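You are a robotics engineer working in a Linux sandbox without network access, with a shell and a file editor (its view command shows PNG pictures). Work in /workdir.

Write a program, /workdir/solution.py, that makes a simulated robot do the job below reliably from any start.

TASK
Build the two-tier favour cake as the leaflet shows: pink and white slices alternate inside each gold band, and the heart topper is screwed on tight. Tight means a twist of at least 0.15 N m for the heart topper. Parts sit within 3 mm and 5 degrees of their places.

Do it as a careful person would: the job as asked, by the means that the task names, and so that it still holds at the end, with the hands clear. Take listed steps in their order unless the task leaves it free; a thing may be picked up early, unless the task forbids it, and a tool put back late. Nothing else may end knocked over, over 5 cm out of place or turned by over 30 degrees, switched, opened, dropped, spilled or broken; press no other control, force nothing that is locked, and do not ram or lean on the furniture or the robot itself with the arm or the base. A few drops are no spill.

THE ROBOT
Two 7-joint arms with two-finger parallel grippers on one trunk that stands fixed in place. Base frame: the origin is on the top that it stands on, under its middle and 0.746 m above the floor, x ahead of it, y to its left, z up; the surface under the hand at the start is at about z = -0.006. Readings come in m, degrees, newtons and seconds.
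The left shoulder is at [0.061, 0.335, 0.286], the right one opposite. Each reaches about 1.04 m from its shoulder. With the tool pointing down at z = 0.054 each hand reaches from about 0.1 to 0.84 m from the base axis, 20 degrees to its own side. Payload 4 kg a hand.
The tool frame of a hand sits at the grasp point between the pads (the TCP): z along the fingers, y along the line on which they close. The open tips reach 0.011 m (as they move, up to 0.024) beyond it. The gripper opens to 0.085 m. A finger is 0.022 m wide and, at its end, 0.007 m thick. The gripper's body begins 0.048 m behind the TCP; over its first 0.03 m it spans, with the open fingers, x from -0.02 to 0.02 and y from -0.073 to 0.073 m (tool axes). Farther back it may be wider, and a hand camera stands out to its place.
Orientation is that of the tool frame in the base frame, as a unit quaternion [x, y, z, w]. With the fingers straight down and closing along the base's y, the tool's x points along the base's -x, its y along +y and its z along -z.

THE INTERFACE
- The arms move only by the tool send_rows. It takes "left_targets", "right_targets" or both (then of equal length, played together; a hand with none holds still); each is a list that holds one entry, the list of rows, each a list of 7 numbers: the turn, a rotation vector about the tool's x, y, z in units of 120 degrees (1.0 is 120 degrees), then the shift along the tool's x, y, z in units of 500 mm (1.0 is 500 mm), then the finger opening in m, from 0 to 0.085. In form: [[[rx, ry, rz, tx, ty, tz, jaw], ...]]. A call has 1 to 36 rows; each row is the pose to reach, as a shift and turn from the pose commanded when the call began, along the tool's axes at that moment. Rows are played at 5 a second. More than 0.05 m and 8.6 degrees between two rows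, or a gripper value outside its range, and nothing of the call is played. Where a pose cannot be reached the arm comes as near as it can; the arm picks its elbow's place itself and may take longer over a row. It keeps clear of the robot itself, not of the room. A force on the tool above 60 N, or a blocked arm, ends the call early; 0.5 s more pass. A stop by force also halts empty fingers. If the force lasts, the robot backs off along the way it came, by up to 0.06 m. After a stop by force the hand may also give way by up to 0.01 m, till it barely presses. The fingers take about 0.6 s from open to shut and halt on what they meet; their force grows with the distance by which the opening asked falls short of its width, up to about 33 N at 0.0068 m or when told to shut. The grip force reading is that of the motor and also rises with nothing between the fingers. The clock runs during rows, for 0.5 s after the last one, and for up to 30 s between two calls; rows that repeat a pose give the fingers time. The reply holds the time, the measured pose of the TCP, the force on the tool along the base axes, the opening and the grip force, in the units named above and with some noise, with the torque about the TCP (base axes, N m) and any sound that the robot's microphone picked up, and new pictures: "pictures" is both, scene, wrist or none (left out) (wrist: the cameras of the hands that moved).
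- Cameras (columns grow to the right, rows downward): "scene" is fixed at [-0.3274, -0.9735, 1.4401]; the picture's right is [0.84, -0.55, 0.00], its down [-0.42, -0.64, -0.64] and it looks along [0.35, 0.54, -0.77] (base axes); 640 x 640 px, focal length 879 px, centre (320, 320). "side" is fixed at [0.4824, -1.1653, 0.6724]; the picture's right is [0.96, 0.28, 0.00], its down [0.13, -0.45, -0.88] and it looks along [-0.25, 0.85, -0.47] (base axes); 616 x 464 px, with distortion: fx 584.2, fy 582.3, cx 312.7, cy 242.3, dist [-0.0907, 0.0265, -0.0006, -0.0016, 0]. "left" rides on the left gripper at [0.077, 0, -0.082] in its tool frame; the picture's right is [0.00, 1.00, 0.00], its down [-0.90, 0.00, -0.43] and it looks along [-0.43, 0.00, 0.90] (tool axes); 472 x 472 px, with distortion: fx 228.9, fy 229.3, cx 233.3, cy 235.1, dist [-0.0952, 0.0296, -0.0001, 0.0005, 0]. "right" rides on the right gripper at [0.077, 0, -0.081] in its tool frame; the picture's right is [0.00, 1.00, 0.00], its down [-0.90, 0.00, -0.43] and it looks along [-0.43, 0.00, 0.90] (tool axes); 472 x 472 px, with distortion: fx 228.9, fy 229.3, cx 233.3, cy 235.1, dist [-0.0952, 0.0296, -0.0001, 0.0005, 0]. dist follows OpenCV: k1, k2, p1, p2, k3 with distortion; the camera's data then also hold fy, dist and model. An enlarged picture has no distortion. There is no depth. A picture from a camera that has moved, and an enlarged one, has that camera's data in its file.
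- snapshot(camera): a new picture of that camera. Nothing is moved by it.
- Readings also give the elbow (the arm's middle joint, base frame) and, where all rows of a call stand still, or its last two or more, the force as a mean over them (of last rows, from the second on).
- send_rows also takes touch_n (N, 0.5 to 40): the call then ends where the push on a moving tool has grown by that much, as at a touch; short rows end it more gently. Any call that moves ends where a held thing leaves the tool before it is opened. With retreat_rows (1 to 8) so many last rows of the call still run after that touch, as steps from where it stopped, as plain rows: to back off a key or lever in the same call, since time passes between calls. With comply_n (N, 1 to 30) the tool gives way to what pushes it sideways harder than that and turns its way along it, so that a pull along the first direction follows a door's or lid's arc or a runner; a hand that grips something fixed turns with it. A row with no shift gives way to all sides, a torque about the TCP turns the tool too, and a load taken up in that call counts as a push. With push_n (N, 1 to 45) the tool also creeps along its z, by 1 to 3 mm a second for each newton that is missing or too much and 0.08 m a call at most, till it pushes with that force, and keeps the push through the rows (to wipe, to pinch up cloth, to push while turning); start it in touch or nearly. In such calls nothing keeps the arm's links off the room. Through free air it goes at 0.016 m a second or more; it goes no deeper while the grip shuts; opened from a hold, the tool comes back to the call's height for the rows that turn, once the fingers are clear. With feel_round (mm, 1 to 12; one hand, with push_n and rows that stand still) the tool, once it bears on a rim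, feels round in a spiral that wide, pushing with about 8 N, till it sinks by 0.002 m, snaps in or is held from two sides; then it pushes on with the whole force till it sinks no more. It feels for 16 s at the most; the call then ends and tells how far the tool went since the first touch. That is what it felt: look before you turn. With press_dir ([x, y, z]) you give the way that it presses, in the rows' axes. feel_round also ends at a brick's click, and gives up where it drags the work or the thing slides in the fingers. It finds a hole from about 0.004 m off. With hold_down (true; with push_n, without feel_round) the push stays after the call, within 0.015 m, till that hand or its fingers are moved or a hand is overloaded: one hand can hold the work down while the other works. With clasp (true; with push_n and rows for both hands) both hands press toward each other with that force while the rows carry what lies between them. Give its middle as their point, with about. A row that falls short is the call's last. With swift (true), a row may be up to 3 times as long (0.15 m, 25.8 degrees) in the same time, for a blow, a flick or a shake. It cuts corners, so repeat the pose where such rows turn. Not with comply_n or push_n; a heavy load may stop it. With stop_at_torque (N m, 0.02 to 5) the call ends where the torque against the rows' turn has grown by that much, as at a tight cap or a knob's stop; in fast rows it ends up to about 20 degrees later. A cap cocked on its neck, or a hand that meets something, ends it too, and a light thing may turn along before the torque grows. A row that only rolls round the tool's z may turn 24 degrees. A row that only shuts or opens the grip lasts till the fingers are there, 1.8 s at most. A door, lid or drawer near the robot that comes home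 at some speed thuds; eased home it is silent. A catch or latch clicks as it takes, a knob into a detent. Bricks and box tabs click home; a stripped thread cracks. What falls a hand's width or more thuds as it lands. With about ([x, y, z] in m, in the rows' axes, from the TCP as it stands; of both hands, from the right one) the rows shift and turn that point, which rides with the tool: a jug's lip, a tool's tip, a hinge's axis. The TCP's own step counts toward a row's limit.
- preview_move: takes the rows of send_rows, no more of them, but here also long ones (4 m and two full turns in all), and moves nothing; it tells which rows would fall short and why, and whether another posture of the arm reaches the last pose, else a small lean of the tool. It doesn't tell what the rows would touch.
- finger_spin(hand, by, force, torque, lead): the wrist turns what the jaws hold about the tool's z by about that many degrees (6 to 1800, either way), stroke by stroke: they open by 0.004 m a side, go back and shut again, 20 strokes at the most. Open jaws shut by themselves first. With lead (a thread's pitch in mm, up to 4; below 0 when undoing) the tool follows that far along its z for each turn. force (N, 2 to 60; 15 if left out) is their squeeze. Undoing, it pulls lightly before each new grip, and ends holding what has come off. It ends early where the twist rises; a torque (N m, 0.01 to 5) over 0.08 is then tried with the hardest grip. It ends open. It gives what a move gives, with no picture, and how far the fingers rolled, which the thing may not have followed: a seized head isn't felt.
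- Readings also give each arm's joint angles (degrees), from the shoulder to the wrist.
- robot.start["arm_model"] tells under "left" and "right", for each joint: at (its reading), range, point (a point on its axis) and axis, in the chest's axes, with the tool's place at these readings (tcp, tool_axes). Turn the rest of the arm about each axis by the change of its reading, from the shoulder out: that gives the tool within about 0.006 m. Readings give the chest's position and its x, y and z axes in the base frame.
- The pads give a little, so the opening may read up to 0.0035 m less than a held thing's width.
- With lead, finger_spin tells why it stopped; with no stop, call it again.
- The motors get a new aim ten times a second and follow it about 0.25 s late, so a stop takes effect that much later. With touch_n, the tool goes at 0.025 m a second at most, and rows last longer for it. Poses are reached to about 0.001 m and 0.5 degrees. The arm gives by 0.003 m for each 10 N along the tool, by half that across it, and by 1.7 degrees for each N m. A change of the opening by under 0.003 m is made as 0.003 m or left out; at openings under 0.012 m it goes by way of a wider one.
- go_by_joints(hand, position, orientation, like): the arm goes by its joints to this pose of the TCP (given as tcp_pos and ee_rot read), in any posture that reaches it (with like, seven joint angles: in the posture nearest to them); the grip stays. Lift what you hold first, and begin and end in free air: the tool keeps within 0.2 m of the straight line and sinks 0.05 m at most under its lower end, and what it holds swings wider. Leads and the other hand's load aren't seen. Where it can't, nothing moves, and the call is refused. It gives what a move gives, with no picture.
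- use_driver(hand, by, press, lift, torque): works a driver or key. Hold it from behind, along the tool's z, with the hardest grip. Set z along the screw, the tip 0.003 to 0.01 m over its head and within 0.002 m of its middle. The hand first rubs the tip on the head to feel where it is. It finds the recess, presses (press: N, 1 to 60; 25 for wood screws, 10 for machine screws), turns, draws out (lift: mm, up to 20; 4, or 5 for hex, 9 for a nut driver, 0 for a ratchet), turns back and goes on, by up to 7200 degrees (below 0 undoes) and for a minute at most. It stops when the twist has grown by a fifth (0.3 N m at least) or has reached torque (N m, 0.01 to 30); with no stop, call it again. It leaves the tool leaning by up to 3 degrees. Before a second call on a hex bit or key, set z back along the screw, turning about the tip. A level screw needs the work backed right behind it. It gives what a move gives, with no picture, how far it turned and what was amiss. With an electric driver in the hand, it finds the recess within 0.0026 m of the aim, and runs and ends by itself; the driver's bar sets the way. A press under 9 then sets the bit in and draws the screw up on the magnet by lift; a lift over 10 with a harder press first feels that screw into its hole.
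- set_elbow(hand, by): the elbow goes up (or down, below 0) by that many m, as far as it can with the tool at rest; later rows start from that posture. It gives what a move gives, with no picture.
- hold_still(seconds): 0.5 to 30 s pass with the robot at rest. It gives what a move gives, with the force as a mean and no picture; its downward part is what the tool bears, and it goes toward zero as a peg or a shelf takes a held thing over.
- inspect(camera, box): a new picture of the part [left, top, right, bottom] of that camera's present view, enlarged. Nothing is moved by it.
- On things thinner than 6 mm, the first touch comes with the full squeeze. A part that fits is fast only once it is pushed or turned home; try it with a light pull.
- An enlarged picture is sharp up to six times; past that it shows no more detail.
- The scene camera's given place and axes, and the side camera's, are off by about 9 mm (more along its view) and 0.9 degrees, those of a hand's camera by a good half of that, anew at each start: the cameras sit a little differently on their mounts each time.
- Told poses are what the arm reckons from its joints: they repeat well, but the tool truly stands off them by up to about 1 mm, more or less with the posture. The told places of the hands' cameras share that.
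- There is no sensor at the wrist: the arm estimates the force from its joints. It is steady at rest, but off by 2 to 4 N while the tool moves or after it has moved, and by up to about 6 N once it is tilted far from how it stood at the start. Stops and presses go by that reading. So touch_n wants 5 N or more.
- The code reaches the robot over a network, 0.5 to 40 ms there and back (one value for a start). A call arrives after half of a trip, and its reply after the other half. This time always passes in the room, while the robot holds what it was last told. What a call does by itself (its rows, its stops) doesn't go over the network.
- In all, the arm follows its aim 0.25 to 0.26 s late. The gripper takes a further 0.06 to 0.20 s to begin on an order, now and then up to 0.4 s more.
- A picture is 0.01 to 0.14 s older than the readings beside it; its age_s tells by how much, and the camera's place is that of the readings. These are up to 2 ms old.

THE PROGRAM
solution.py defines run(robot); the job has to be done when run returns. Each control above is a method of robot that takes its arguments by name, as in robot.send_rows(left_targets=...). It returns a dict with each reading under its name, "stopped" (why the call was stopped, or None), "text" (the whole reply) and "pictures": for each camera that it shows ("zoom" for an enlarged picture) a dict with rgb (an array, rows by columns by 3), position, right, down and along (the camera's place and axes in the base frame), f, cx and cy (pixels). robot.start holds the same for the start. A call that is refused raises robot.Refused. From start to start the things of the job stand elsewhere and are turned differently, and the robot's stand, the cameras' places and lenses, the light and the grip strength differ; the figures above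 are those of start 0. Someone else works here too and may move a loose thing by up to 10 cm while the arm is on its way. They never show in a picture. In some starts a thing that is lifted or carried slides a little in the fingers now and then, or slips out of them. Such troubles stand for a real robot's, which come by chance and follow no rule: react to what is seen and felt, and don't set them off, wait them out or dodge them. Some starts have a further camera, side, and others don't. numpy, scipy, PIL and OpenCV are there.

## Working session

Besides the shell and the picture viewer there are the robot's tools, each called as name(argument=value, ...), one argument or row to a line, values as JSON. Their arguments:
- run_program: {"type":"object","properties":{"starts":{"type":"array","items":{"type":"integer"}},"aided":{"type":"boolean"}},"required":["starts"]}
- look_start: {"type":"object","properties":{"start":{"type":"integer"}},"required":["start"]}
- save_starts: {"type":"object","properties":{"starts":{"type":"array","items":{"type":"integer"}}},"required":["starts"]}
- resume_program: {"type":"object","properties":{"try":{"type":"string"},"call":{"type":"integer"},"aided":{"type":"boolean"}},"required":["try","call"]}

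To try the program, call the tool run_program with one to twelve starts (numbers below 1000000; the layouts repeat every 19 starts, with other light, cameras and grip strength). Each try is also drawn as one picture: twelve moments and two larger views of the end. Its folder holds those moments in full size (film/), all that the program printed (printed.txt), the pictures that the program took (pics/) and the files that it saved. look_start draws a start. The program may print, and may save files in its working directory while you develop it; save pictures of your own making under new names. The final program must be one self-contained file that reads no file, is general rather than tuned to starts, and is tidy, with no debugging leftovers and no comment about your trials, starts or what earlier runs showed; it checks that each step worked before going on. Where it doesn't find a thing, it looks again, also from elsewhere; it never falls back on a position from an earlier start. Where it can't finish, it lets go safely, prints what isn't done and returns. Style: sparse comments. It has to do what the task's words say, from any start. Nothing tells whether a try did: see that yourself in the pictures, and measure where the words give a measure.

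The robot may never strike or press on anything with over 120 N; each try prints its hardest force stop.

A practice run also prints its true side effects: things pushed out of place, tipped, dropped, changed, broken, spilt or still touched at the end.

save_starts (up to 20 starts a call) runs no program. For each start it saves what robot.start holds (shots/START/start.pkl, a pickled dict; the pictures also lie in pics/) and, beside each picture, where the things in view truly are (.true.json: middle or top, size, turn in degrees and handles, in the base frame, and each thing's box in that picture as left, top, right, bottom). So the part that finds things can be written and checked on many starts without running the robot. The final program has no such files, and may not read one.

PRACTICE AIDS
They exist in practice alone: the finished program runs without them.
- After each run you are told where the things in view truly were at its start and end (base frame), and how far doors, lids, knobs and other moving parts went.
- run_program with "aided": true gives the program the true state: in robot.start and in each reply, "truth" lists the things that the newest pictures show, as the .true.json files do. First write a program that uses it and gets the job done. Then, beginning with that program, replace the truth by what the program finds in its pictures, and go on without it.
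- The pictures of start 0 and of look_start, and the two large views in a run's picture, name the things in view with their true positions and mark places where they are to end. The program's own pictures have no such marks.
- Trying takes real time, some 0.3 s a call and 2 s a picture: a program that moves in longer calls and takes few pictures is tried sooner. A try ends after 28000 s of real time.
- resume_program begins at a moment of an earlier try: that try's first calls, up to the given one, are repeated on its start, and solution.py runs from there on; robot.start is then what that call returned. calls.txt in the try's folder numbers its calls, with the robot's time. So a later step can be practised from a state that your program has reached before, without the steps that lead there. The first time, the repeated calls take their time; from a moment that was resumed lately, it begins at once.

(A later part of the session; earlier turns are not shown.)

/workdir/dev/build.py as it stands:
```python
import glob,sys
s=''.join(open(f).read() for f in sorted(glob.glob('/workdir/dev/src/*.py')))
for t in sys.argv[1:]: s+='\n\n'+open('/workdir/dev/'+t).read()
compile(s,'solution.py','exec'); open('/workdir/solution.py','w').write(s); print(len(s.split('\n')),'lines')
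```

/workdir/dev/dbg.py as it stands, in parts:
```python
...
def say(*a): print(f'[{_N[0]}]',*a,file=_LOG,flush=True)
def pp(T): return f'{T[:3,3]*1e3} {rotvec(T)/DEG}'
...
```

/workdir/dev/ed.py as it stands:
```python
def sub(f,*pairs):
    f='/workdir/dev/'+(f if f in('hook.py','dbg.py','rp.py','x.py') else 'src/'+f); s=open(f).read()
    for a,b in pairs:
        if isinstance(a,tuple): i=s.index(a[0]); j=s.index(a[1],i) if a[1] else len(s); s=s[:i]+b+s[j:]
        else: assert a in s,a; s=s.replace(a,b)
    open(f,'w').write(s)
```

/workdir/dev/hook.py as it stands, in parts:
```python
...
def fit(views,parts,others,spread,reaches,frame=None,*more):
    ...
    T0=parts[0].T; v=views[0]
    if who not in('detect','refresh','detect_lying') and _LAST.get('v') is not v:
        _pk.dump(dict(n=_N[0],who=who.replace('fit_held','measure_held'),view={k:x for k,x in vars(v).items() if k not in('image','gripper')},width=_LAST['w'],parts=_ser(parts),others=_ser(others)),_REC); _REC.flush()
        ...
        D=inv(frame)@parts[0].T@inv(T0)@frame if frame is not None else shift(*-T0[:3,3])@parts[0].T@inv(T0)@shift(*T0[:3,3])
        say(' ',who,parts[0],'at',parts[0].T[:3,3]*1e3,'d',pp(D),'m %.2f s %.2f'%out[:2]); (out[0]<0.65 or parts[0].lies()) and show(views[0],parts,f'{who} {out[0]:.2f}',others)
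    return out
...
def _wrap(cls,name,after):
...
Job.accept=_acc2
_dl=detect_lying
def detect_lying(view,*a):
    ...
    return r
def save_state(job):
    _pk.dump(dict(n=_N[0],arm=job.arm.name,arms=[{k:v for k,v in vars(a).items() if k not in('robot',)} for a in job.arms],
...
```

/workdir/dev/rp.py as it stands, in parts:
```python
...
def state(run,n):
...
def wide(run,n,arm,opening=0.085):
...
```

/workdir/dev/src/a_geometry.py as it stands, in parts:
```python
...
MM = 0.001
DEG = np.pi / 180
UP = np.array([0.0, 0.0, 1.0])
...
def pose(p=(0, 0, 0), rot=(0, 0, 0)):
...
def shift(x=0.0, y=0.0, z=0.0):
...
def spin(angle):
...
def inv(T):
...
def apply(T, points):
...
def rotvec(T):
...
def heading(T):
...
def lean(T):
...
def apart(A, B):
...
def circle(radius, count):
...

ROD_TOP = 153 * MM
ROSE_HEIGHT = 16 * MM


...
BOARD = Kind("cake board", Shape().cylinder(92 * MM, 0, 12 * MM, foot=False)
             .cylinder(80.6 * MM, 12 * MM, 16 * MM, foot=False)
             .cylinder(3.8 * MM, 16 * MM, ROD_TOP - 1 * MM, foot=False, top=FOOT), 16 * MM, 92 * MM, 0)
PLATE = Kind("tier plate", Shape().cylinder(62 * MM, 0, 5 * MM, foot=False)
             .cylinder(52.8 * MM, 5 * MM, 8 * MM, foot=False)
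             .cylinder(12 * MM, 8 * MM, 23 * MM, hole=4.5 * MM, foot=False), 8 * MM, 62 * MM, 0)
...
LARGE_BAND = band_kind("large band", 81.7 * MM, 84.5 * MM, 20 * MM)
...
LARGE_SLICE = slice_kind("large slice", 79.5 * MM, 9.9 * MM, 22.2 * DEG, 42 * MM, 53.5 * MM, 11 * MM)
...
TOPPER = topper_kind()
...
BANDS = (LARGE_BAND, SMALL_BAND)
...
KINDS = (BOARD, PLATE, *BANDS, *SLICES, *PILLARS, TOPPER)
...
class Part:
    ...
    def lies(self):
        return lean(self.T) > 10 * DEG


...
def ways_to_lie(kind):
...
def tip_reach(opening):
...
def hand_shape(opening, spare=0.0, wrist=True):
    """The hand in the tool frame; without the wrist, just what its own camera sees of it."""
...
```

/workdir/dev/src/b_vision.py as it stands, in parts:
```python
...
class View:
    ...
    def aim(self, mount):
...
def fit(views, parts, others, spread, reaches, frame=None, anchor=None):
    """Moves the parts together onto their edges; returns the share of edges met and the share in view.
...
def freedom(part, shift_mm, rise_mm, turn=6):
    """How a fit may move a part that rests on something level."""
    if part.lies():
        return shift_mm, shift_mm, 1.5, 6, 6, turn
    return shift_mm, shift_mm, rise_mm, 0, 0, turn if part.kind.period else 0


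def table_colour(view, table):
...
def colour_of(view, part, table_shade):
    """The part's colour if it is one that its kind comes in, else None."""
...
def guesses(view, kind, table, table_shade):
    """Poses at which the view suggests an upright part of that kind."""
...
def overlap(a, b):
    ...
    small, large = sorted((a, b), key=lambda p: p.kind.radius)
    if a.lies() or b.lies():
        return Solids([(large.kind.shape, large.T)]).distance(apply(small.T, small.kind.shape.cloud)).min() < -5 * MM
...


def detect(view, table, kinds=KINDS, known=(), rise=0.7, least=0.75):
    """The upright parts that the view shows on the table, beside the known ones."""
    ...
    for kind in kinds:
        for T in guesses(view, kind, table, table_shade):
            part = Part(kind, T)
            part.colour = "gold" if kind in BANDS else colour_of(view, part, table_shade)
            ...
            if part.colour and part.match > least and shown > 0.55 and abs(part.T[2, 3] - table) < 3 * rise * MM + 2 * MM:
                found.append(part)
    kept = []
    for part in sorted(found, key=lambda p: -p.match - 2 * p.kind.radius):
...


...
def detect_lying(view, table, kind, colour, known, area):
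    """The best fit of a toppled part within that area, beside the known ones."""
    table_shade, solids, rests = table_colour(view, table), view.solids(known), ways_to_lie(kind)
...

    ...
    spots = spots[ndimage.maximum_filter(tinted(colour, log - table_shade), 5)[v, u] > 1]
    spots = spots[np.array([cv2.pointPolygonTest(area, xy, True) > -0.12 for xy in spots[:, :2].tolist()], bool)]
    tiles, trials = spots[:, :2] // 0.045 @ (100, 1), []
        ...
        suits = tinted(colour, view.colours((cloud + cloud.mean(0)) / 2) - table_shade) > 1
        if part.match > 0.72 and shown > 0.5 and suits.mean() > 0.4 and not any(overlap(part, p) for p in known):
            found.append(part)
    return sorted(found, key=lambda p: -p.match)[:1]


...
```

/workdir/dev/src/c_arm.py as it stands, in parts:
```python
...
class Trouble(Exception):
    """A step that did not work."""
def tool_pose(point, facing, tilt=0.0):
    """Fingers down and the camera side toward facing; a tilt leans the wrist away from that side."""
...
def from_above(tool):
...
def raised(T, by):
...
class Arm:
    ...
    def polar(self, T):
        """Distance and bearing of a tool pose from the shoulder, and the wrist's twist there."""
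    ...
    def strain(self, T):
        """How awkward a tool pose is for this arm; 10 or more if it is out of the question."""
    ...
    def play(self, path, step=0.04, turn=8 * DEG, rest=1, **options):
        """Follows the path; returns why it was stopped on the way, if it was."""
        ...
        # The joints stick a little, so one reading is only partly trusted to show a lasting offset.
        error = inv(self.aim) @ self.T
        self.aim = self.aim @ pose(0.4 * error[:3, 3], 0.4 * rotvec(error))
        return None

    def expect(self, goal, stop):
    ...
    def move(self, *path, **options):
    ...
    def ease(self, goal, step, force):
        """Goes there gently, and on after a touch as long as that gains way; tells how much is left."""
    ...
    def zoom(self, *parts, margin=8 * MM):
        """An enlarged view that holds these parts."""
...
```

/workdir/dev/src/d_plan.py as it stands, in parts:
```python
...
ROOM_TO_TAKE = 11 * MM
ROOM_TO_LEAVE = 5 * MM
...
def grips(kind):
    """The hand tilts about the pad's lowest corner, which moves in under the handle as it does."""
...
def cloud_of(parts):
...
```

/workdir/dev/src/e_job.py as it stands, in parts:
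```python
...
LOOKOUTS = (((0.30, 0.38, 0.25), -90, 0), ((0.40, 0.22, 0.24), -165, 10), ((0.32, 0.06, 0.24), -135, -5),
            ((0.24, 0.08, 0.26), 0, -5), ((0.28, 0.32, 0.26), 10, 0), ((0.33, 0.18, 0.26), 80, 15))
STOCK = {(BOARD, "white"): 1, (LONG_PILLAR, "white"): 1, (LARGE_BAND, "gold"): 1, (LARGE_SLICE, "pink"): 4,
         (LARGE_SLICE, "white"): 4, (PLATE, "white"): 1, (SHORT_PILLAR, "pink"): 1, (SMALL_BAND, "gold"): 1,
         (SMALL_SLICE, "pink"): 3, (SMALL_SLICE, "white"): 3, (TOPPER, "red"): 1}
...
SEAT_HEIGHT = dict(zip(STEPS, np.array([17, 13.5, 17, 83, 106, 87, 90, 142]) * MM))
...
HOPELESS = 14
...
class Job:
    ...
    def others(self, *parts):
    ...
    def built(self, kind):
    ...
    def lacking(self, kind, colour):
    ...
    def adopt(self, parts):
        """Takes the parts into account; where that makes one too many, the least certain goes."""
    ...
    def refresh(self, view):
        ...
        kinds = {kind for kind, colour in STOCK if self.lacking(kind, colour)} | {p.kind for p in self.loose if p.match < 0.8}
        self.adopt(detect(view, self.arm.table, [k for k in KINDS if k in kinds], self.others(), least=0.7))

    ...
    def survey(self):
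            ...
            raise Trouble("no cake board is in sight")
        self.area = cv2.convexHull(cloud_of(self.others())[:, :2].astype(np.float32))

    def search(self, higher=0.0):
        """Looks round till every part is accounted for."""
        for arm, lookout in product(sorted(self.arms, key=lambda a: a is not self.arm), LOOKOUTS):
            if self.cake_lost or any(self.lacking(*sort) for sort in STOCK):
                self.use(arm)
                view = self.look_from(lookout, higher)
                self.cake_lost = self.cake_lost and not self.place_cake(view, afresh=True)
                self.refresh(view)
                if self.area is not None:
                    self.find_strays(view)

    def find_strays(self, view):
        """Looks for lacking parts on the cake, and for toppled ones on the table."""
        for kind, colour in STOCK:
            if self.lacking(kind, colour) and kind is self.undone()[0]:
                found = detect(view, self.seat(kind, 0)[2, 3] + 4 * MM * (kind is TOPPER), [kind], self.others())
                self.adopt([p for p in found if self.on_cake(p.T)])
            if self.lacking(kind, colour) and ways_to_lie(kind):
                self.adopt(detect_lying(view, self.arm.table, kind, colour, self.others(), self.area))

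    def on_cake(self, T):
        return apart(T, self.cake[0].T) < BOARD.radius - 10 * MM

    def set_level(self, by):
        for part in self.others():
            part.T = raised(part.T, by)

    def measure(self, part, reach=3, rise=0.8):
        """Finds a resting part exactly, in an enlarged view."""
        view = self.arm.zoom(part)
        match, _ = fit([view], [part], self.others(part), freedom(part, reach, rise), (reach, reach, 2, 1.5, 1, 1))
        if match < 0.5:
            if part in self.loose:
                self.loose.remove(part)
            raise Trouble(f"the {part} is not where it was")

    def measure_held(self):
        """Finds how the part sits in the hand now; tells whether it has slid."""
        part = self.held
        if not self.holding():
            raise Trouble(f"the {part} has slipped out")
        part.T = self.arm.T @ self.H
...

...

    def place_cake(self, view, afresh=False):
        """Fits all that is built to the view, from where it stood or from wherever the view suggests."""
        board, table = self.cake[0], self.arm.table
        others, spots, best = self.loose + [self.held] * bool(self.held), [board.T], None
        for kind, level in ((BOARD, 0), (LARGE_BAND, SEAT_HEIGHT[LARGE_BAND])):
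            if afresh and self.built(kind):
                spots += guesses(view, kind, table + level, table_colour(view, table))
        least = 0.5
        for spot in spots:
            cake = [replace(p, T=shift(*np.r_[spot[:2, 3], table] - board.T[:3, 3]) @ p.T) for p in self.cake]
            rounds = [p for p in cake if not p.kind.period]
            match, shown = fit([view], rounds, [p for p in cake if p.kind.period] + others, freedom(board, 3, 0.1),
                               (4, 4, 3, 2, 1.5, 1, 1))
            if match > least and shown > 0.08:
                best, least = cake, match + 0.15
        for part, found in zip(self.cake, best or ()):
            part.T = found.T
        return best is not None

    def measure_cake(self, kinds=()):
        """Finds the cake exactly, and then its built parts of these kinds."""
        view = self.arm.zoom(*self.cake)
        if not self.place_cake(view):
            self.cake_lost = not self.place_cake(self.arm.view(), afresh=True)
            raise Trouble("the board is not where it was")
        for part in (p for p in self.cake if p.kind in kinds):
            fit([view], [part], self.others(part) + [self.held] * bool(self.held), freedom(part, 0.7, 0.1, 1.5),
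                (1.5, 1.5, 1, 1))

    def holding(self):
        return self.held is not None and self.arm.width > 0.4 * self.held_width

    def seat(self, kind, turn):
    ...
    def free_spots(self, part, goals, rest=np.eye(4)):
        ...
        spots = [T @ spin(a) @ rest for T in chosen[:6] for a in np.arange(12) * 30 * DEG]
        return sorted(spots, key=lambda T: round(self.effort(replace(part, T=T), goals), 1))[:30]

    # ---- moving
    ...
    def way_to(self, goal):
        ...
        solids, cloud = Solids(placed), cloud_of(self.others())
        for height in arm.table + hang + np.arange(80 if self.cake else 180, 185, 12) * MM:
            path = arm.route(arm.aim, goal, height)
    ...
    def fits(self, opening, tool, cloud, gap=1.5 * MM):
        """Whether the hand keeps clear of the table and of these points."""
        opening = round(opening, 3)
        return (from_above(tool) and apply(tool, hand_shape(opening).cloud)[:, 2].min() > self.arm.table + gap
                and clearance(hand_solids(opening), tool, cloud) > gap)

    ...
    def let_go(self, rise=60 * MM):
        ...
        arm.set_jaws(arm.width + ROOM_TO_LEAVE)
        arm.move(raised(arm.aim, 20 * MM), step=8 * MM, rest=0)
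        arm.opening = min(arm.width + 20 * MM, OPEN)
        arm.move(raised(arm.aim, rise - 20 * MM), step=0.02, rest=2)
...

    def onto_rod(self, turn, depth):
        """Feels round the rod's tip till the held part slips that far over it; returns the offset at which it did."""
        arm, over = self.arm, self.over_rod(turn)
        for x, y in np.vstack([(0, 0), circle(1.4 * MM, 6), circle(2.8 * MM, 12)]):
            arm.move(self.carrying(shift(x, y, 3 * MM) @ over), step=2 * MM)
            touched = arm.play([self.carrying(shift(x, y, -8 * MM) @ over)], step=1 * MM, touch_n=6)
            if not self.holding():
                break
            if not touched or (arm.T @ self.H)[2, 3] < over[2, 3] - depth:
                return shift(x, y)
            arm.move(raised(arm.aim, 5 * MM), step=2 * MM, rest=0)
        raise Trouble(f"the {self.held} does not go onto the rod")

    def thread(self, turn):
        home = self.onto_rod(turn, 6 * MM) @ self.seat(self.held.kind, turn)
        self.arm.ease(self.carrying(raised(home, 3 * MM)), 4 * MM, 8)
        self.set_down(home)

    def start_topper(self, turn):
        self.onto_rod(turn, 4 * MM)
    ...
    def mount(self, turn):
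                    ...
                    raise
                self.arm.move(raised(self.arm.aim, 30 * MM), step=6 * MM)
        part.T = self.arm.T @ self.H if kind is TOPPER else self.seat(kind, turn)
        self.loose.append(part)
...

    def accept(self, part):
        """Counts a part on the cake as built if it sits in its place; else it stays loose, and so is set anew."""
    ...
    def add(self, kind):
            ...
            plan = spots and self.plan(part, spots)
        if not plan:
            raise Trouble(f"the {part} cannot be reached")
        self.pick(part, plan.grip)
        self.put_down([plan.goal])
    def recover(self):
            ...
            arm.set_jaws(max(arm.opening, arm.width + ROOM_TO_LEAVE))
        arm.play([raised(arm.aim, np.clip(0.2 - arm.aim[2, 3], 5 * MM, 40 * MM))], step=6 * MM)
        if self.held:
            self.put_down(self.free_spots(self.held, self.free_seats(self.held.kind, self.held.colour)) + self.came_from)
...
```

View /tmp/m.png

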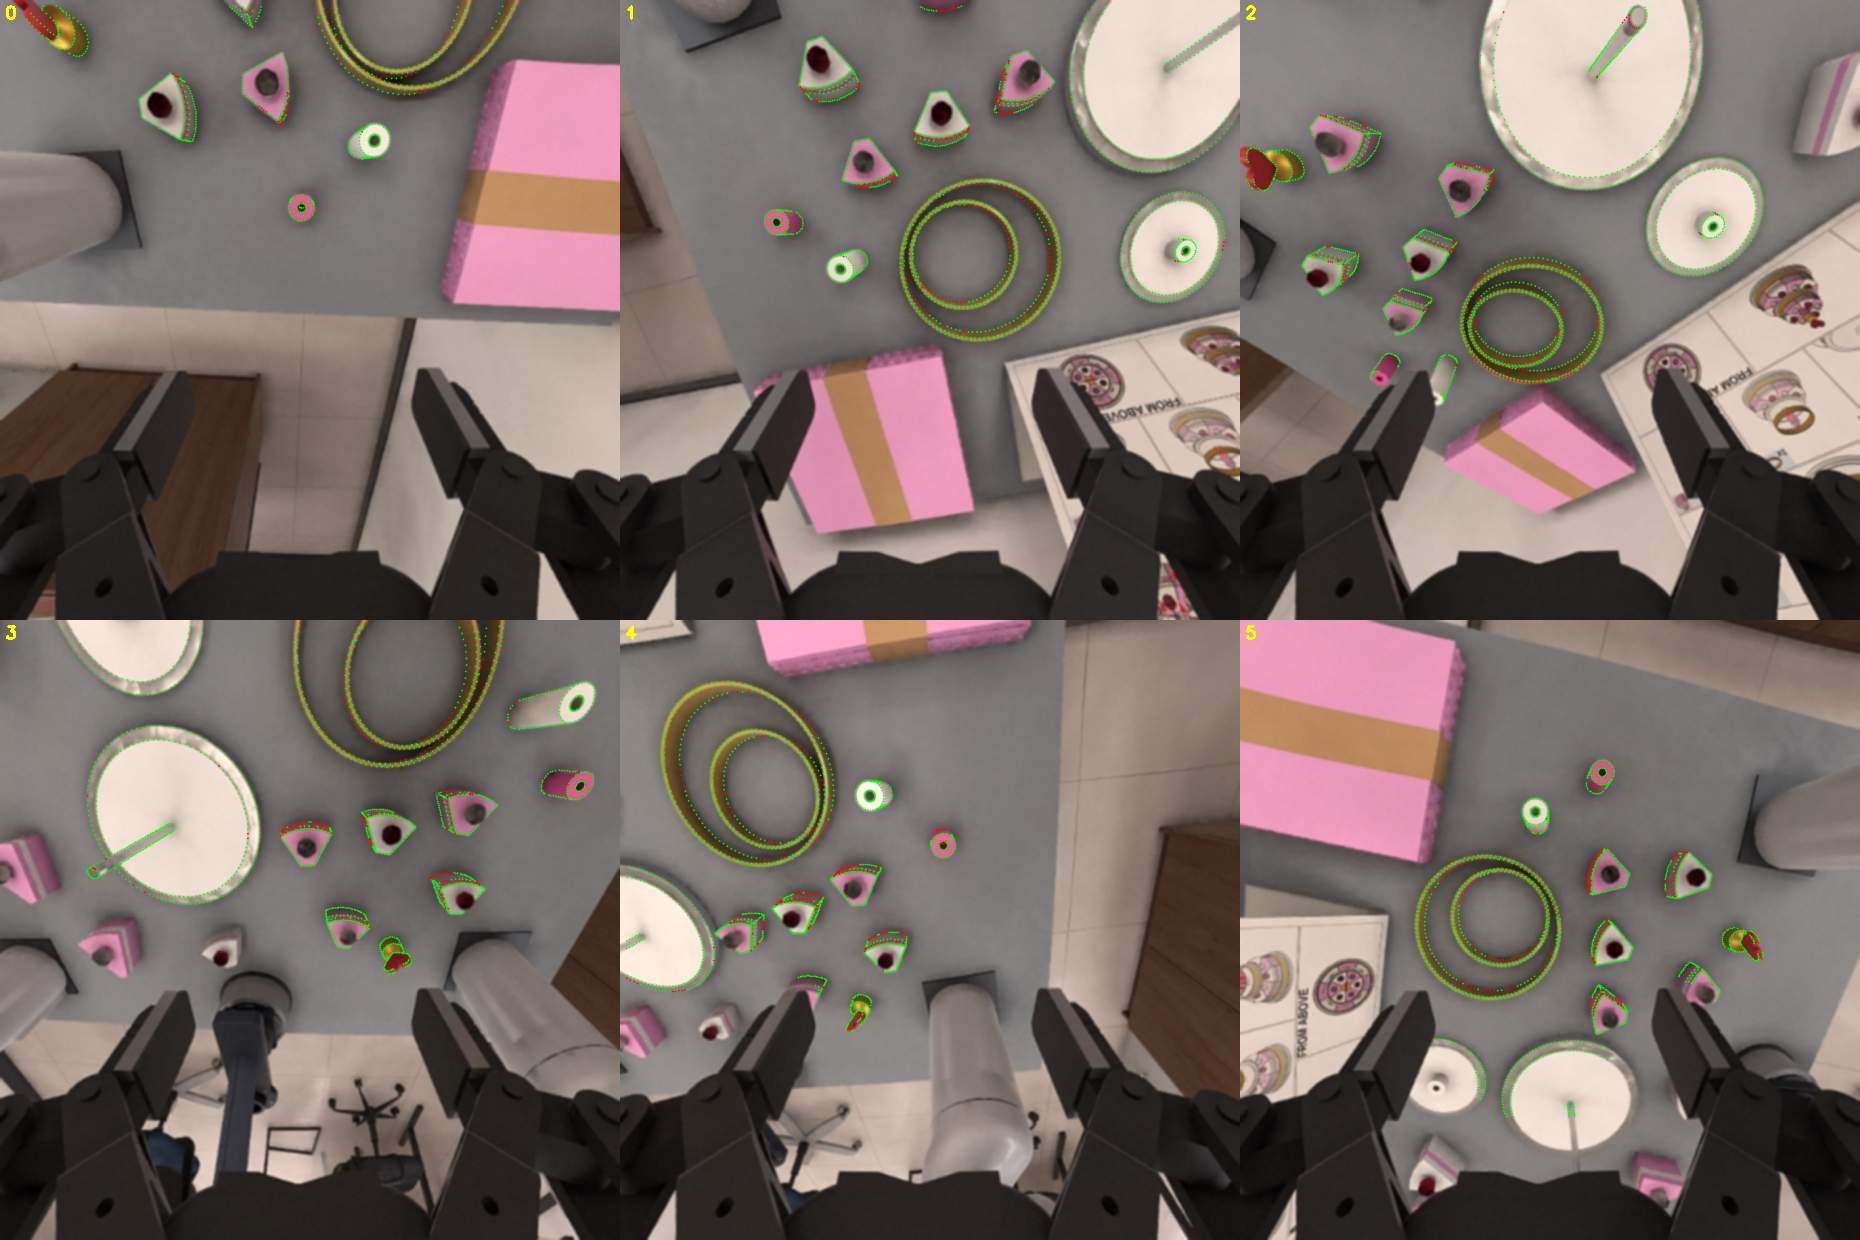

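```bash
cd /workdir/dev; cp -r src src_026; cat > t.py <<'E'
exec(open('ed.py').read())
sub('c_arm.py',
('''        error = inv(self.aim) @ self.T
        self.aim = self.aim @ pose(0.4 * error[:3, 3], 0.4 * rotvec(error))
''','''        error = inv(self.aim) @ self.T
        trust = 0.4 if np.linalg.norm(error[:3, 3]) < 2.5 * MM else 0.9
        self.aim = self.aim @ pose(trust * error[:3, 3], 0.4 * rotvec(error))
'''))
sub('e_job.py',
('''        self.area = cv2.convexHull(cloud_of(self.others())[:, :2].astype(np.float32))
''','''        self.area = cv2.convexHull(cloud_of(self.others())[:, :2].astype(np.float32))
        for arm in self.arms:
            self.use(arm)
            self.feel_level()

    def feel_level(self):
        """Touches the board, as pictures hardly tell a lower table from a camera that sits higher."""
        arm, board = self.arm, self.cake[0]
        bearing, arm.opening = arm.polar(board.T)[1], 15 * MM
        point = board.T[:3, 3] + apply(spin(bearing), (72 * MM, 0, BOARD.height + tip_reach(arm.opening)))
        self.travel(tool_pose(point + 10 * MM * UP, bearing))
        for _ in range(3):
            touched = arm.play([tool_pose(point - 7 * MM * UP, bearing)], step=1 * MM, touch_n=6)
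            error = arm.T[2, 3] - point[2]
            if touched and abs(error) < 5 * MM:
                arm.eye = inv(arm.mount) @ shift(z=-error) @ arm.mount @ arm.eye
                arm.table += error
                self.set_level(error)
                break
        arm.move(raised(arm.aim, 10 * MM))
'''),
(('    def measure(self, part','    def measure_held'),'''    def measure(self, part, reach=3, rise=0.8):
        """Finds a resting part exactly, in an enlarged view."""
        view, trials = self.arm.zoom(part), [replace(part), replace(part)]
        for trial, (reach, rise) in zip(trials, ((reach, rise), (1.2, 0.1))):
            trial.match, _ = fit([view], [trial], self.others(part), freedom(part, reach, rise),
                                 np.minimum(reach, (reach, reach, 2, 1.5, 1, 1)))
        best = trials[bool(trials[1].match > trials[0].match + 0.1)]
        if best.match < 0.5:
            if part in self.loose:
                self.loose.remove(part)
            raise Trouble(f"the {part} is not where it was")
        part.T = best.T

'''),
(('    def place_cake','    def holding'),'''    def place_cake(self, view, afresh=False):
        """Fits all that is built to the view, from where it stood or from wherever the view suggests."""
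        board, table = self.cake[0], self.arm.table
        spots, fits = [board.T], []
        for kind, level in ((BOARD, 0), (LARGE_BAND, SEAT_HEIGHT[LARGE_BAND])):
            if afresh and self.built(kind):
                spots += guesses(view, kind, table + level, table_colour(view, table))
        for spot in spots:
            cake = [replace(p, T=shift(*np.r_[spot[:2, 3], table] - board.T[:3, 3]) @ p.T) for p in self.cake]
            hiding = [p for p in cake if p.kind.period] + self.loose + [self.held] * bool(self.held)
            match, shown = fit([view], [p for p in cake if not p.kind.period], hiding, freedom(board, 3, 0.1),
                               (4, 4, 3, 2, 1.5, 1, 1))
            if spot is board.T or match > max(fits[0][0] + 0.15, 0.5) and shown > 0.08:
                fits.append((match, cake[0].T[:3, 3] - board.T[:3, 3]))
        match, moved = max(fits, key=lambda f: f[0])
        for part in self.cake:
            part.T = shift(*moved) @ part.T
        return match

    def measure_cake(self, kinds):
        """Finds the cake exactly, and then its built parts of these kinds."""
        view = self.arm.zoom(*self.cake)
        matches = [self.place_cake(view)]
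        for part in (p for p in self.cake if p.kind in kinds):
            hiding = self.others(part) + [self.held] * bool(self.held)
            matches.append(fit([view], [part], hiding, freedom(part, 0.7, 0.1), (1.5, 1.5, 1, 1))[0] - 0.1)
        if max(matches) < 0.5:
            self.cake_lost = self.place_cake(self.arm.view(), afresh=True) < 0.5
            raise Trouble("the board is not where it was")

'''),
('self.cake_lost and not self.place_cake(view, afresh=True)','self.cake_lost and self.place_cake(view, afresh=True) < 0.5'),
('np.arange(80 if self.cake else 180, 185, 12)','np.arange(80 if self.cake else 180, 215, 12)'),
('''        arm.move(raised(arm.aim, 20 * MM), step=8 * MM, rest=0)
        arm.opening''','''        arm.play([raised(arm.aim, 20 * MM)], step=8 * MM, rest=0)
        arm.opening'''),
(('    def onto_rod','    def start_topper'),'''    def onto_rod(self, turn, depth):
        """Feels round till the held part slips that far over the rod; returns the offset at which it did."""
        arm, over = self.arm, self.over_rod(turn)
        for x, y in np.vstack([(0, 0), circle(0.7 * MM, 5), circle(1.5 * MM, 7), circle(2.8 * MM, 12)]):
            arm.move(self.carrying(shift(x, y, (arm.aim @ self.H)[2, 3] - over[2, 3]) @ over), step=2 * MM)
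            touched = arm.play([self.carrying(shift(x, y, -depth - 4 * MM) @ over)], step=1 * MM, touch_n=6)
            if not self.holding():
                break
            if not touched or (arm.T @ self.H)[2, 3] < over[2, 3] - depth:
                return shift(x, y)
            arm.move(raised(arm.aim, 3 * MM), step=2 * MM, rest=0)
        raise Trouble(f"the {self.held} does not go onto the rod")

    def thread(self, turn):
        home = self.onto_rod(turn, THREAD_LENGTH + 3 * MM) @ self.seat(self.held.kind, turn)
        self.arm.ease(self.carrying(raised(home, 3 * MM)), 4 * MM, 8)
        self.set_down(home)

'''),
('''                self.arm.move(raised(self.arm.aim, 30 * MM), step=6 * MM)
''','''                self.lift_clear()
'''),
('''    def accept(self, part):''','''    def lift_clear(self):
        """Raises the hand straight up; a held part that may be on the rod, till it is off it."""
        arm = self.arm
        rise = np.clip(0.2 - arm.aim[2, 3], 10 * MM, 40 * MM)
        if self.held and apart(arm.aim @ self.H, self.cake[0].T) < 15 * MM:
            rise = max(arm.table + ROD_TOP + 15 * MM - (arm.aim @ self.H)[2, 3], 5 * MM)
        arm.play([raised(arm.aim, rise)], step=6 * MM)

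    def accept(self, part):'''),
('''        arm.play([raised(arm.aim, np.clip(0.2 - arm.aim[2, 3], 5 * MM, 40 * MM))], step=6 * MM)
''','''        self.lift_clear()
'''),
)
sub('a_geometry.py',('ROD_TOP = 153 * MM\n','ROD_TOP = 153 * MM\nTHREAD_LENGTH = 11 * MM\n'))
E
python t.py; ls ../runs/025_start1/ | tr '\n' ' '; W=140 ./lg.sh 025_start1 120 175 | grep -E "PLAN|CHECK|TROUBLE|preview"
```

```text
calls.txt dbg film film.png fits.pkl joints.txt log.txt pics printed.txt solution.py state120.pkl state27.pkl state41.pkl [120] CHECK toppled pink large slice [123.1 -25.1 34.2]
[129] CHECK lying pink large slice [122.4 -9.8 16.1] [-92.2 3.1 -37.8] 0.81
[129] NO PLAN pink large slice [122.4 -9.8]
[130] PLAN pink large slice left from [122.4 -9.8] to [149.4 -31.2 14.7] 22 facing -67 tilt -90 cost 6.1
[148] CHECK stood pink large slice True
[150] NO PLAN pink large slice [149.6 -31.3]
[151] PLAN pink large slice left from [149.6 -31.3] to [149.4 -31.3 14.7] 22 facing -67 tilt -90 cost 6.5
[169] CHECK stood pink large slice True
[171] NO PLAN pink large slice [149 -31.3]
[173] PLAN pink large slice right from [149 -31.3] to [116.3 22.4 15.4] -128 facing 113 tilt 90 cost 6.8
```

```bash
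cd /workdir/dev; cat > t.py <<'E'
exec(open('rp.py').read())
import time
j=state('025_start1',120); print([str(p) for p in j.loose][:3],len(j.loose))
part=Part(LARGE_SLICE,pose((.1224,-.0098,.0161),np.array([-92.2,3.1,-37.8])*DEG),'pink'); j.loose.append(part)
t=time.time(); spots=j.free_spots(part,j.free_seats(LARGE_SLICE,'pink')); print(time.time()-t,[(*(T[:2,3]*1e3).round().astype(int).tolist(),round(heading(T)/DEG)) for T in spots])
cloud=cloud_of(j.others(part)); print('rose axis',part.T[:3,2])
for g in grips(LARGE_SLICE):
    tool=part.T@g.G
    if from_above(tool) and from_above(g.G):
        print(round(heading(g.G)/DEG),round(g.tilt/DEG),'take',[round(a.strain(tool),1) for a in j.arms],j.fits(g.width+ROOM_TO_TAKE,tool,cloud),round(1e3*(apply(tool,hand_shape(0.03).cloud)[:,2].min()-j.arm.table)),'leave',[round(min([a.strain(S@g.G) for S in spots if j.fits(g.width+ROOM_TO_LEAVE,S@g.G,cloud)]+[99]),1) for a in j.arms])
E
OMP_NUM_THREADS=1 python t.py
```

```text
['pink large slice', 'white large slice', 'white tier plate'] 19
2.366919755935669 [(140, 0, 30), (140, 0, -150), (140, 0, -120), (140, 0, -90), (220, 80, 0), (220, 80, 30), (220, 80, 60), (220, 80, 180), (220, 80, -150), (220, 80, -120), (220, 80, -90), (220, 80, -60), (220, 80, -30), (140, 0, 60), (140, 0, 90), (220, 140, 0), (220, 140, -90), (220, 140, -60), (220, 140, -30), (140, -80, 0), (140, -80, 30), (140, -80, 180), (140, -80, -150), (140, -80, -120), (140, -80, -90), (140, -80, -60), (140, -80, -30), (220, 140, 60), (220, 140, -120), (140, -80, 60)]
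rose axis [ 0.4  0.9 -0. ]
113 36 take [np.float64(35.4), np.float64(2.3)] False 0 leave [np.float64(0.0), np.float64(0.0)]
113 45 take [np.float64(59.0), np.float64(0.3)] False 8 leave [np.float64(0.0), np.float64(0.0)]
113 54 take [np.float64(61.1), np.float64(0.1)] False 9 leave [np.float64(0.0), np.float64(0.0)]
-67 -36 take [np.float64(34.5), np.float64(10.1)] False 8 leave [np.float64(0.0), np.float64(0.0)]
-67 -45 take [np.float64(58.1), np.float64(8.1)] False 8 leave [np.float64(0.0), np.float64(0.0)]
-67 -54 take [np.float64(60.2), np.float64(7.8)] False 9 leave [np.float64(0.0), np.float64(0.0)]
```

```bash
cd /workdir/dev; grep -hE "lying|  measure " ../runs/025_start{1,3,9}/log.txt | sed 's/  */ /g' | awk '/lying/{c=3} c>0{print; c--}' | cut -c1-140 | head -50
```

```text
[46] CHECK lying white long pillar [ 342.3 -423.3 6.4] [-48.3 82.8 46.3] 1.00
[51] measure white long pillar at [ 373.9 -366.9 6.8] d [-0.9 -1. 3. ] [ 2.1 -1.2 0.5] m 0.97 s 0.99
[53] measure white long pillar at [ 373.8 -367.4 6.6] d [-0.1 -0.5 -0.2] [-0. 0. -0.] m 0.96 s 0.99
[129] CHECK lying pink large slice [122.4 -9.8 16.1] [-92.2 3.1 -37.8] 0.81
[133] measure pink large slice at [121.8 -9.6 14.1] d [-0.5 0.2 -2. ] [-0.1 -0. -0.2] m 0.93 s 1.00
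[135] measure pink large slice at [121.7 -9.7 14. ] d [-0.1 -0.1 -0.1] [-0. -0.2 -0. ] m 0.95 s 1.00
[47] CHECK lying white long pillar [ 277.8 -288.5 2.5] [ 36.1 77.3 -40.7] 1.00
[51] measure white long pillar at [ 277.4 -288.8 1.2] d [-0.4 -0.3 -1.3] [2.5 2.1 0. ] m 0.68 s 1.00
[53] measure white long pillar at [ 277.3 -288.9 2.9] d [-0.1 -0.1 1.7] [2.9 2.4 0.1] m 1.00 s 1.00
[89] CHECK lying red heart topper [ 373.9 -155.1 9.3] [-101.8 -38.4 29.8] 0.76
[96] measure red heart topper at [ 372.9 -154.4 9.7] d [-1. 0.7 0.5] [ 1.3 -0.9 0.5] m 0.90 s 0.80
[98] measure red heart topper at [ 372.9 -154.6 9.9] d [ 0. -0.1 0.2] [-0.6 -0.4 -0. ] m 0.92 s 0.69
[49] CHECK lying white long pillar [ 365.4 -311.7 8.9] [-106.8 39.9 100.9] 0.98
[53] measure white long pillar at [ 315.5 -268.6 8.4] d [-0.1 -0.1 3.2] [2.1 2.5 0.3] m 0.92 s 1.00
[55] measure white long pillar at [ 315.6 -268.4 8.2] d [ 0. 0.2 -0.2] [0. 0. 0.] m 0.99 s 1.00
[116] CHECK lying red heart topper [ 385.2 -177. 10.2] [ 10.2 87.1 -45.7] 0.78
[121] measure pink large slice at [433.6 281.9 -2.9] d [-0. 0.3 0.5] [-0. -0. -0.] m 0.98 s 1.00
[123] measure pink large slice at [433.7 281.9 -3.1] d [ 0.2 -0.1 -0.1] [0. 0. 0.] m 0.98 s 0.84
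[136] CHECK lying pink large slice [299.4 217.4 22.6] [ 19. 89. -24.9] 0.98
[140] measure pink large slice at [299.2 218.3 22.3] d [-0.3 1. -0.3] [-0.2 -0.3 0.2] m 0.58 s 0.95
[142] measure pink large slice at [299.8 218. 23. ] d [ 0.6 -0.3 0.8] [0.3 0.1 0.1] m 0.96 s 0.95
```

```bash
cd /workdir/dev; cat > t.py <<'E'
exec(open('ed.py').read())
sub('a_geometry.py',
('''        return lean(self.T) > 10 * DEG
''','''        return lean(self.T) > 30 * DEG

    def leans(self):
        return lean(self.T) > 3 * DEG
'''))
sub('b_vision.py',
('''    if part.lies():
        return shift_mm''','''    if part.leans():
        return shift_mm'''),
('''def detect(view, table, kinds=KINDS, known=(), rise=0.7, least=0.75):''','''def detect(view, table, kinds=KINDS, known=(), rise=0.7, least=0.7, hints=()):'''),
('for T in guesses(view, kind, table, table_shade):\n            part','for T in [*hints, *guesses(view, kind, table, table_shade)]:\n            part'),
('''"""The best fit of a toppled part within that area, beside the known ones."""''','''"""The best fits of a toppled part within that area, beside the known ones."""'''),
('> -0.12 for xy','> -0.08 for xy'),
('''part.match > 0.72 and shown''','''part.match > 0.68 and shown'''),
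('''    return sorted(found, key=lambda p: -p.match)[:1]
''','''    return sorted(found, key=lambda p: -p.match)[:3]


def detect_leaning(view, table, kind, colour, known):
    """The best fits of a band or plate that rests with one side on something."""
    table_shade, found = table_colour(view, table), []
    for tilt in (6 * DEG, 14 * DEG):
        middles = guesses(view, kind, table + kind.radius * np.sin(tilt), table_shade)
        for T, turn in product(middles, np.arange(8) * 45 * DEG):
            part = Part(kind, T @ spin(turn) @ pose(rot=(tilt, 0, 0)), colour)
            part.match, shown = fit([view], [part], known, (6, 6, 3, 4, 4, 0), (9, 7, 5, 4, 3, 2.5, 2, 1.5))
            if part.match > 0.75 and shown > 0.55 and colour_of(view, part, table_shade):
                found += [part] * all(apart(part.T, p.T) > 10 * MM or p.kind in BANDS for p in known)
    return sorted(found, key=lambda p: -p.match)[:2]
'''))
sub('e_job.py',
(', self.others(), least=0.7))',', self.others()))'),
(('    def search(','    def on_cake'),'''    def search(self, higher=0.0):
        """Looks round till every part is accounted for; doubtful finds count only if nothing better turns up."""
        doubtful = []
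        for arm, lookout in product(sorted(self.arms, key=lambda a: a is not self.arm), LOOKOUTS):
            if self.cake_lost or any(self.lacking(*sort) for sort in STOCK):
                self.use(arm)
                view = self.look_from(lookout, higher)
                self.cake_lost = self.cake_lost and self.place_cake(view, afresh=True) < 0.5
                self.refresh(view)
                for sort in STOCK if self.area is not None else ():
                    doubtful += self.strays(view, *sort) if self.lacking(*sort) else []
                self.adopt([p for p in doubtful if p.match > 0.9 and self.lacking(p.kind, p.colour)])
        self.adopt([p for p in doubtful if p.match > 0.7 and self.lacking(p.kind, p.colour)])

    def strays(self, view, kind, colour):
        """What may be a lacking part, toppled on the table or astray on the cake, each checked in an enlarged view."""
        table, known = self.arm.table, self.others()
        if ways_to_lie(kind):
            found = detect_lying(view, table, kind, colour, known, self.area)
        else:
            found = detect_leaning(view, table, kind, colour, known)
        if kind is self.undone()[0]:
            seats = [raised(T, 4 * MM * (kind is TOPPER)) for T in self.free_seats(kind, colour)]
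            above = detect(view, seats[0][2, 3], [kind], known, hints=seats if kind.period else seats[:1])
            found += [p for p in above if self.on_cake(p.T)]
        for part in found:
            part.match, _ = fit([self.arm.zoom(part)], [part], known, freedom(part, 2, 0.5), (2, 1.5, 1, 1))
        return found

'''),
('''        """Whether the hand keeps clear of the table and of these points."""
        opening = round(opening, 3)
        return (from_above(tool) and apply(tool, hand_shape(opening).cloud)[:, 2].min() > self.arm.table + gap
''','''        """Whether the hand keeps clear of the table, of these points and of what stands round the work."""
        opening, table = round(opening, 3), self.arm.table
        low = [p[:2].tolist() for p in apply(tool, ((0.097, 0, -0.11), (-0.055, 0, -0.11))) if p[2] < table + 0.085]
        return (from_above(tool) and apply(tool, hand_shape(opening).cloud)[:, 2].min() > table + gap
                and all(cv2.pointPolygonTest(self.area, xy, True) > -10 * MM for xy in low)
'''),
('''        return sorted(spots, key=lambda T: round(self.effort(replace(part, T=T), goals), 1))[:30]
''','''        efforts = np.round([self.effort(replace(part, T=T), goals) for T in spots], 1)
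        return [spots[i] for i in np.argsort(efforts, kind="stable")[:30] if efforts[i] < HOPELESS] or spots
'''),
('''        if not plan:
            raise Trouble(f"the {part} cannot be reached")''','''        if not plan:
            self.loose.remove(part)
            raise Trouble(f"the {part} cannot be reached")'''),
)
sub('hook.py',
(('_dl=detect_lying','def save_state'),'''def _st(s,r,view,*a):
    for p in r: say('CHECK stray',p,pp(p.T),'%.2f'%p.match)
_wrap(Job,'strays',_st)
_fl=Job.feel_level
def _fl2(s): t=s.arm.table; _fl(s); say('level',s.arm.name,'%.1f %.1f'%(t*1e3,s.arm.table*1e3))
Job.feel_level=_fl2
'''),
("'detect_lying'","'detect_lying','detect_leaning'"),
("(out[0]<0.65 or parts[0].lies())","(out[0]<0.65 or parts[0].leans())"),
("if who not in('detect','refresh','detect_lying','detect_leaning','fit_held'):","if who not in('detect','refresh','detect_lying','detect_leaning','fit_held') and not (who=='measure' and spread[0]==1.2):"))
E
python t.py; cat > t.py <<'E'
exec(open('rp.py').read())
import time
run='026_start24'; j=state(run,52); arm=j.arms[1]; j.loose=[p for p in j.loose if p.kind is not LARGE_BAND]
ns=sorted(int(os.path.basename(f).split('_')[0]) for f in glob.glob(f'/workdir/runs/{run}/pics/*_right.png'))[-12:]
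ims=[]
for n in ns:
    v=wide(run,n,arm); t=time.time(); r=detect_leaning(v,arm.table,LARGE_BAND,'gold',j.others()); print(n,round(time.time()-t,1),[(apply(p.T,(0,0,.01))*1e3,round(lean(p.T)/DEG,1),round(p.match,2)) for p in r])
    r2=detect_leaning(v,arm.table,PLATE,'white',[p for p in j.others() if p.kind is not PLATE]); r2 and print('   plate',[(apply(p.T,(0,0,.01))*1e3,round(lean(p.T)/DEG,1),round(p.match,2)) for p in r2])
E
OMP_NUM_THREADS=1 python t.py | sed 's/np.float64//g; s/array//g'
```

```text
290 0.8 [(([ 424.3, -306.6,   12.9]), (6.6), (1.0)), (([ 424.3, -306.6,   12.9]), (6.5), (1.0))]
292 0.8 [(([ 424.1, -306.7,   13. ]), (6.8), (0.94)), (([ 424.2, -306.7,   13. ]), (6.6), (0.94))]
   plate [(([445.9,  33.1,   1.8]), (0.4), (0.94)), (([445.9,  33. ,   1.9]), (0.5), (0.94))]
294 0.8 [(([ 425.4, -309. ,   10.6]), (5.7), (0.77))]
   plate [(([446.1,  32.6,   2. ]), (0.4), (0.99)), (([446.1,  32.6,   2. ]), (0.4), (0.99))]
296 0.1 []
298 0.8 [(([ 424.5, -306.9,   12.8]), (6.0), (1.0)), (([ 424.4, -307. ,   12.6]), (6.6), (1.0))]
300 0.8 [(([ 424.5, -306.7,   13.4]), (6.4), (1.0)), (([ 424.6, -306.9,   12.9]), (6.5), (1.0))]
334 0.8 [(([ 424.4, -306.6,   12.6]), (7.0), (1.0)), (([ 424.4, -306.7,   12.8]), (6.7), (1.0))]
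336 0.8 [(([ 424.4, -306.3,   12.7]), (6.4), (0.9)), (([ 424.5, -306.7,   12.3]), (6.6), (0.89))]
   plate [(([446. ,  33. ,   2.2]), (0.8), (0.95)), (([446. ,  33. ,   2.2]), (0.8), (0.94))]
339 0.8 []
   plate [(([446.3,  32.7,   2.2]), (0.6), (0.98)), (([446.3,  32.7,   2.2]), (0.6), (0.98))]
341 0.4 []
343 0.9 [(([ 424.3, -306.7,   12.7]), (6.2), (1.0)), (([ 424.4, -306.7,   12.8]), (5.8), (1.0))]
345 0.8 [(([ 424.6, -306.8,   12.8]), (6.6), (0.98)), (([ 424.6, -306.7,   13. ]), (6.4), (0.97))]
```

```bash
cd /workdir/dev; cat > t.py <<'E'
exec(open('ed.py').read())
sub('b_vision.py',('    if a.lies() or b.lies():','    if a.leans() or b.leans():'),
('''                found += [part] * all(apart(part.T, p.T) > 10 * MM or p.kind in BANDS for p in known)
''','''                found.append(part)
'''))
E
python t.py; python build.py dbg.py hook.py; python -m pyflakes ../solution.py 2>&1 | head
```

```text
1763 lines
python3.13: No module named pyflakes
```

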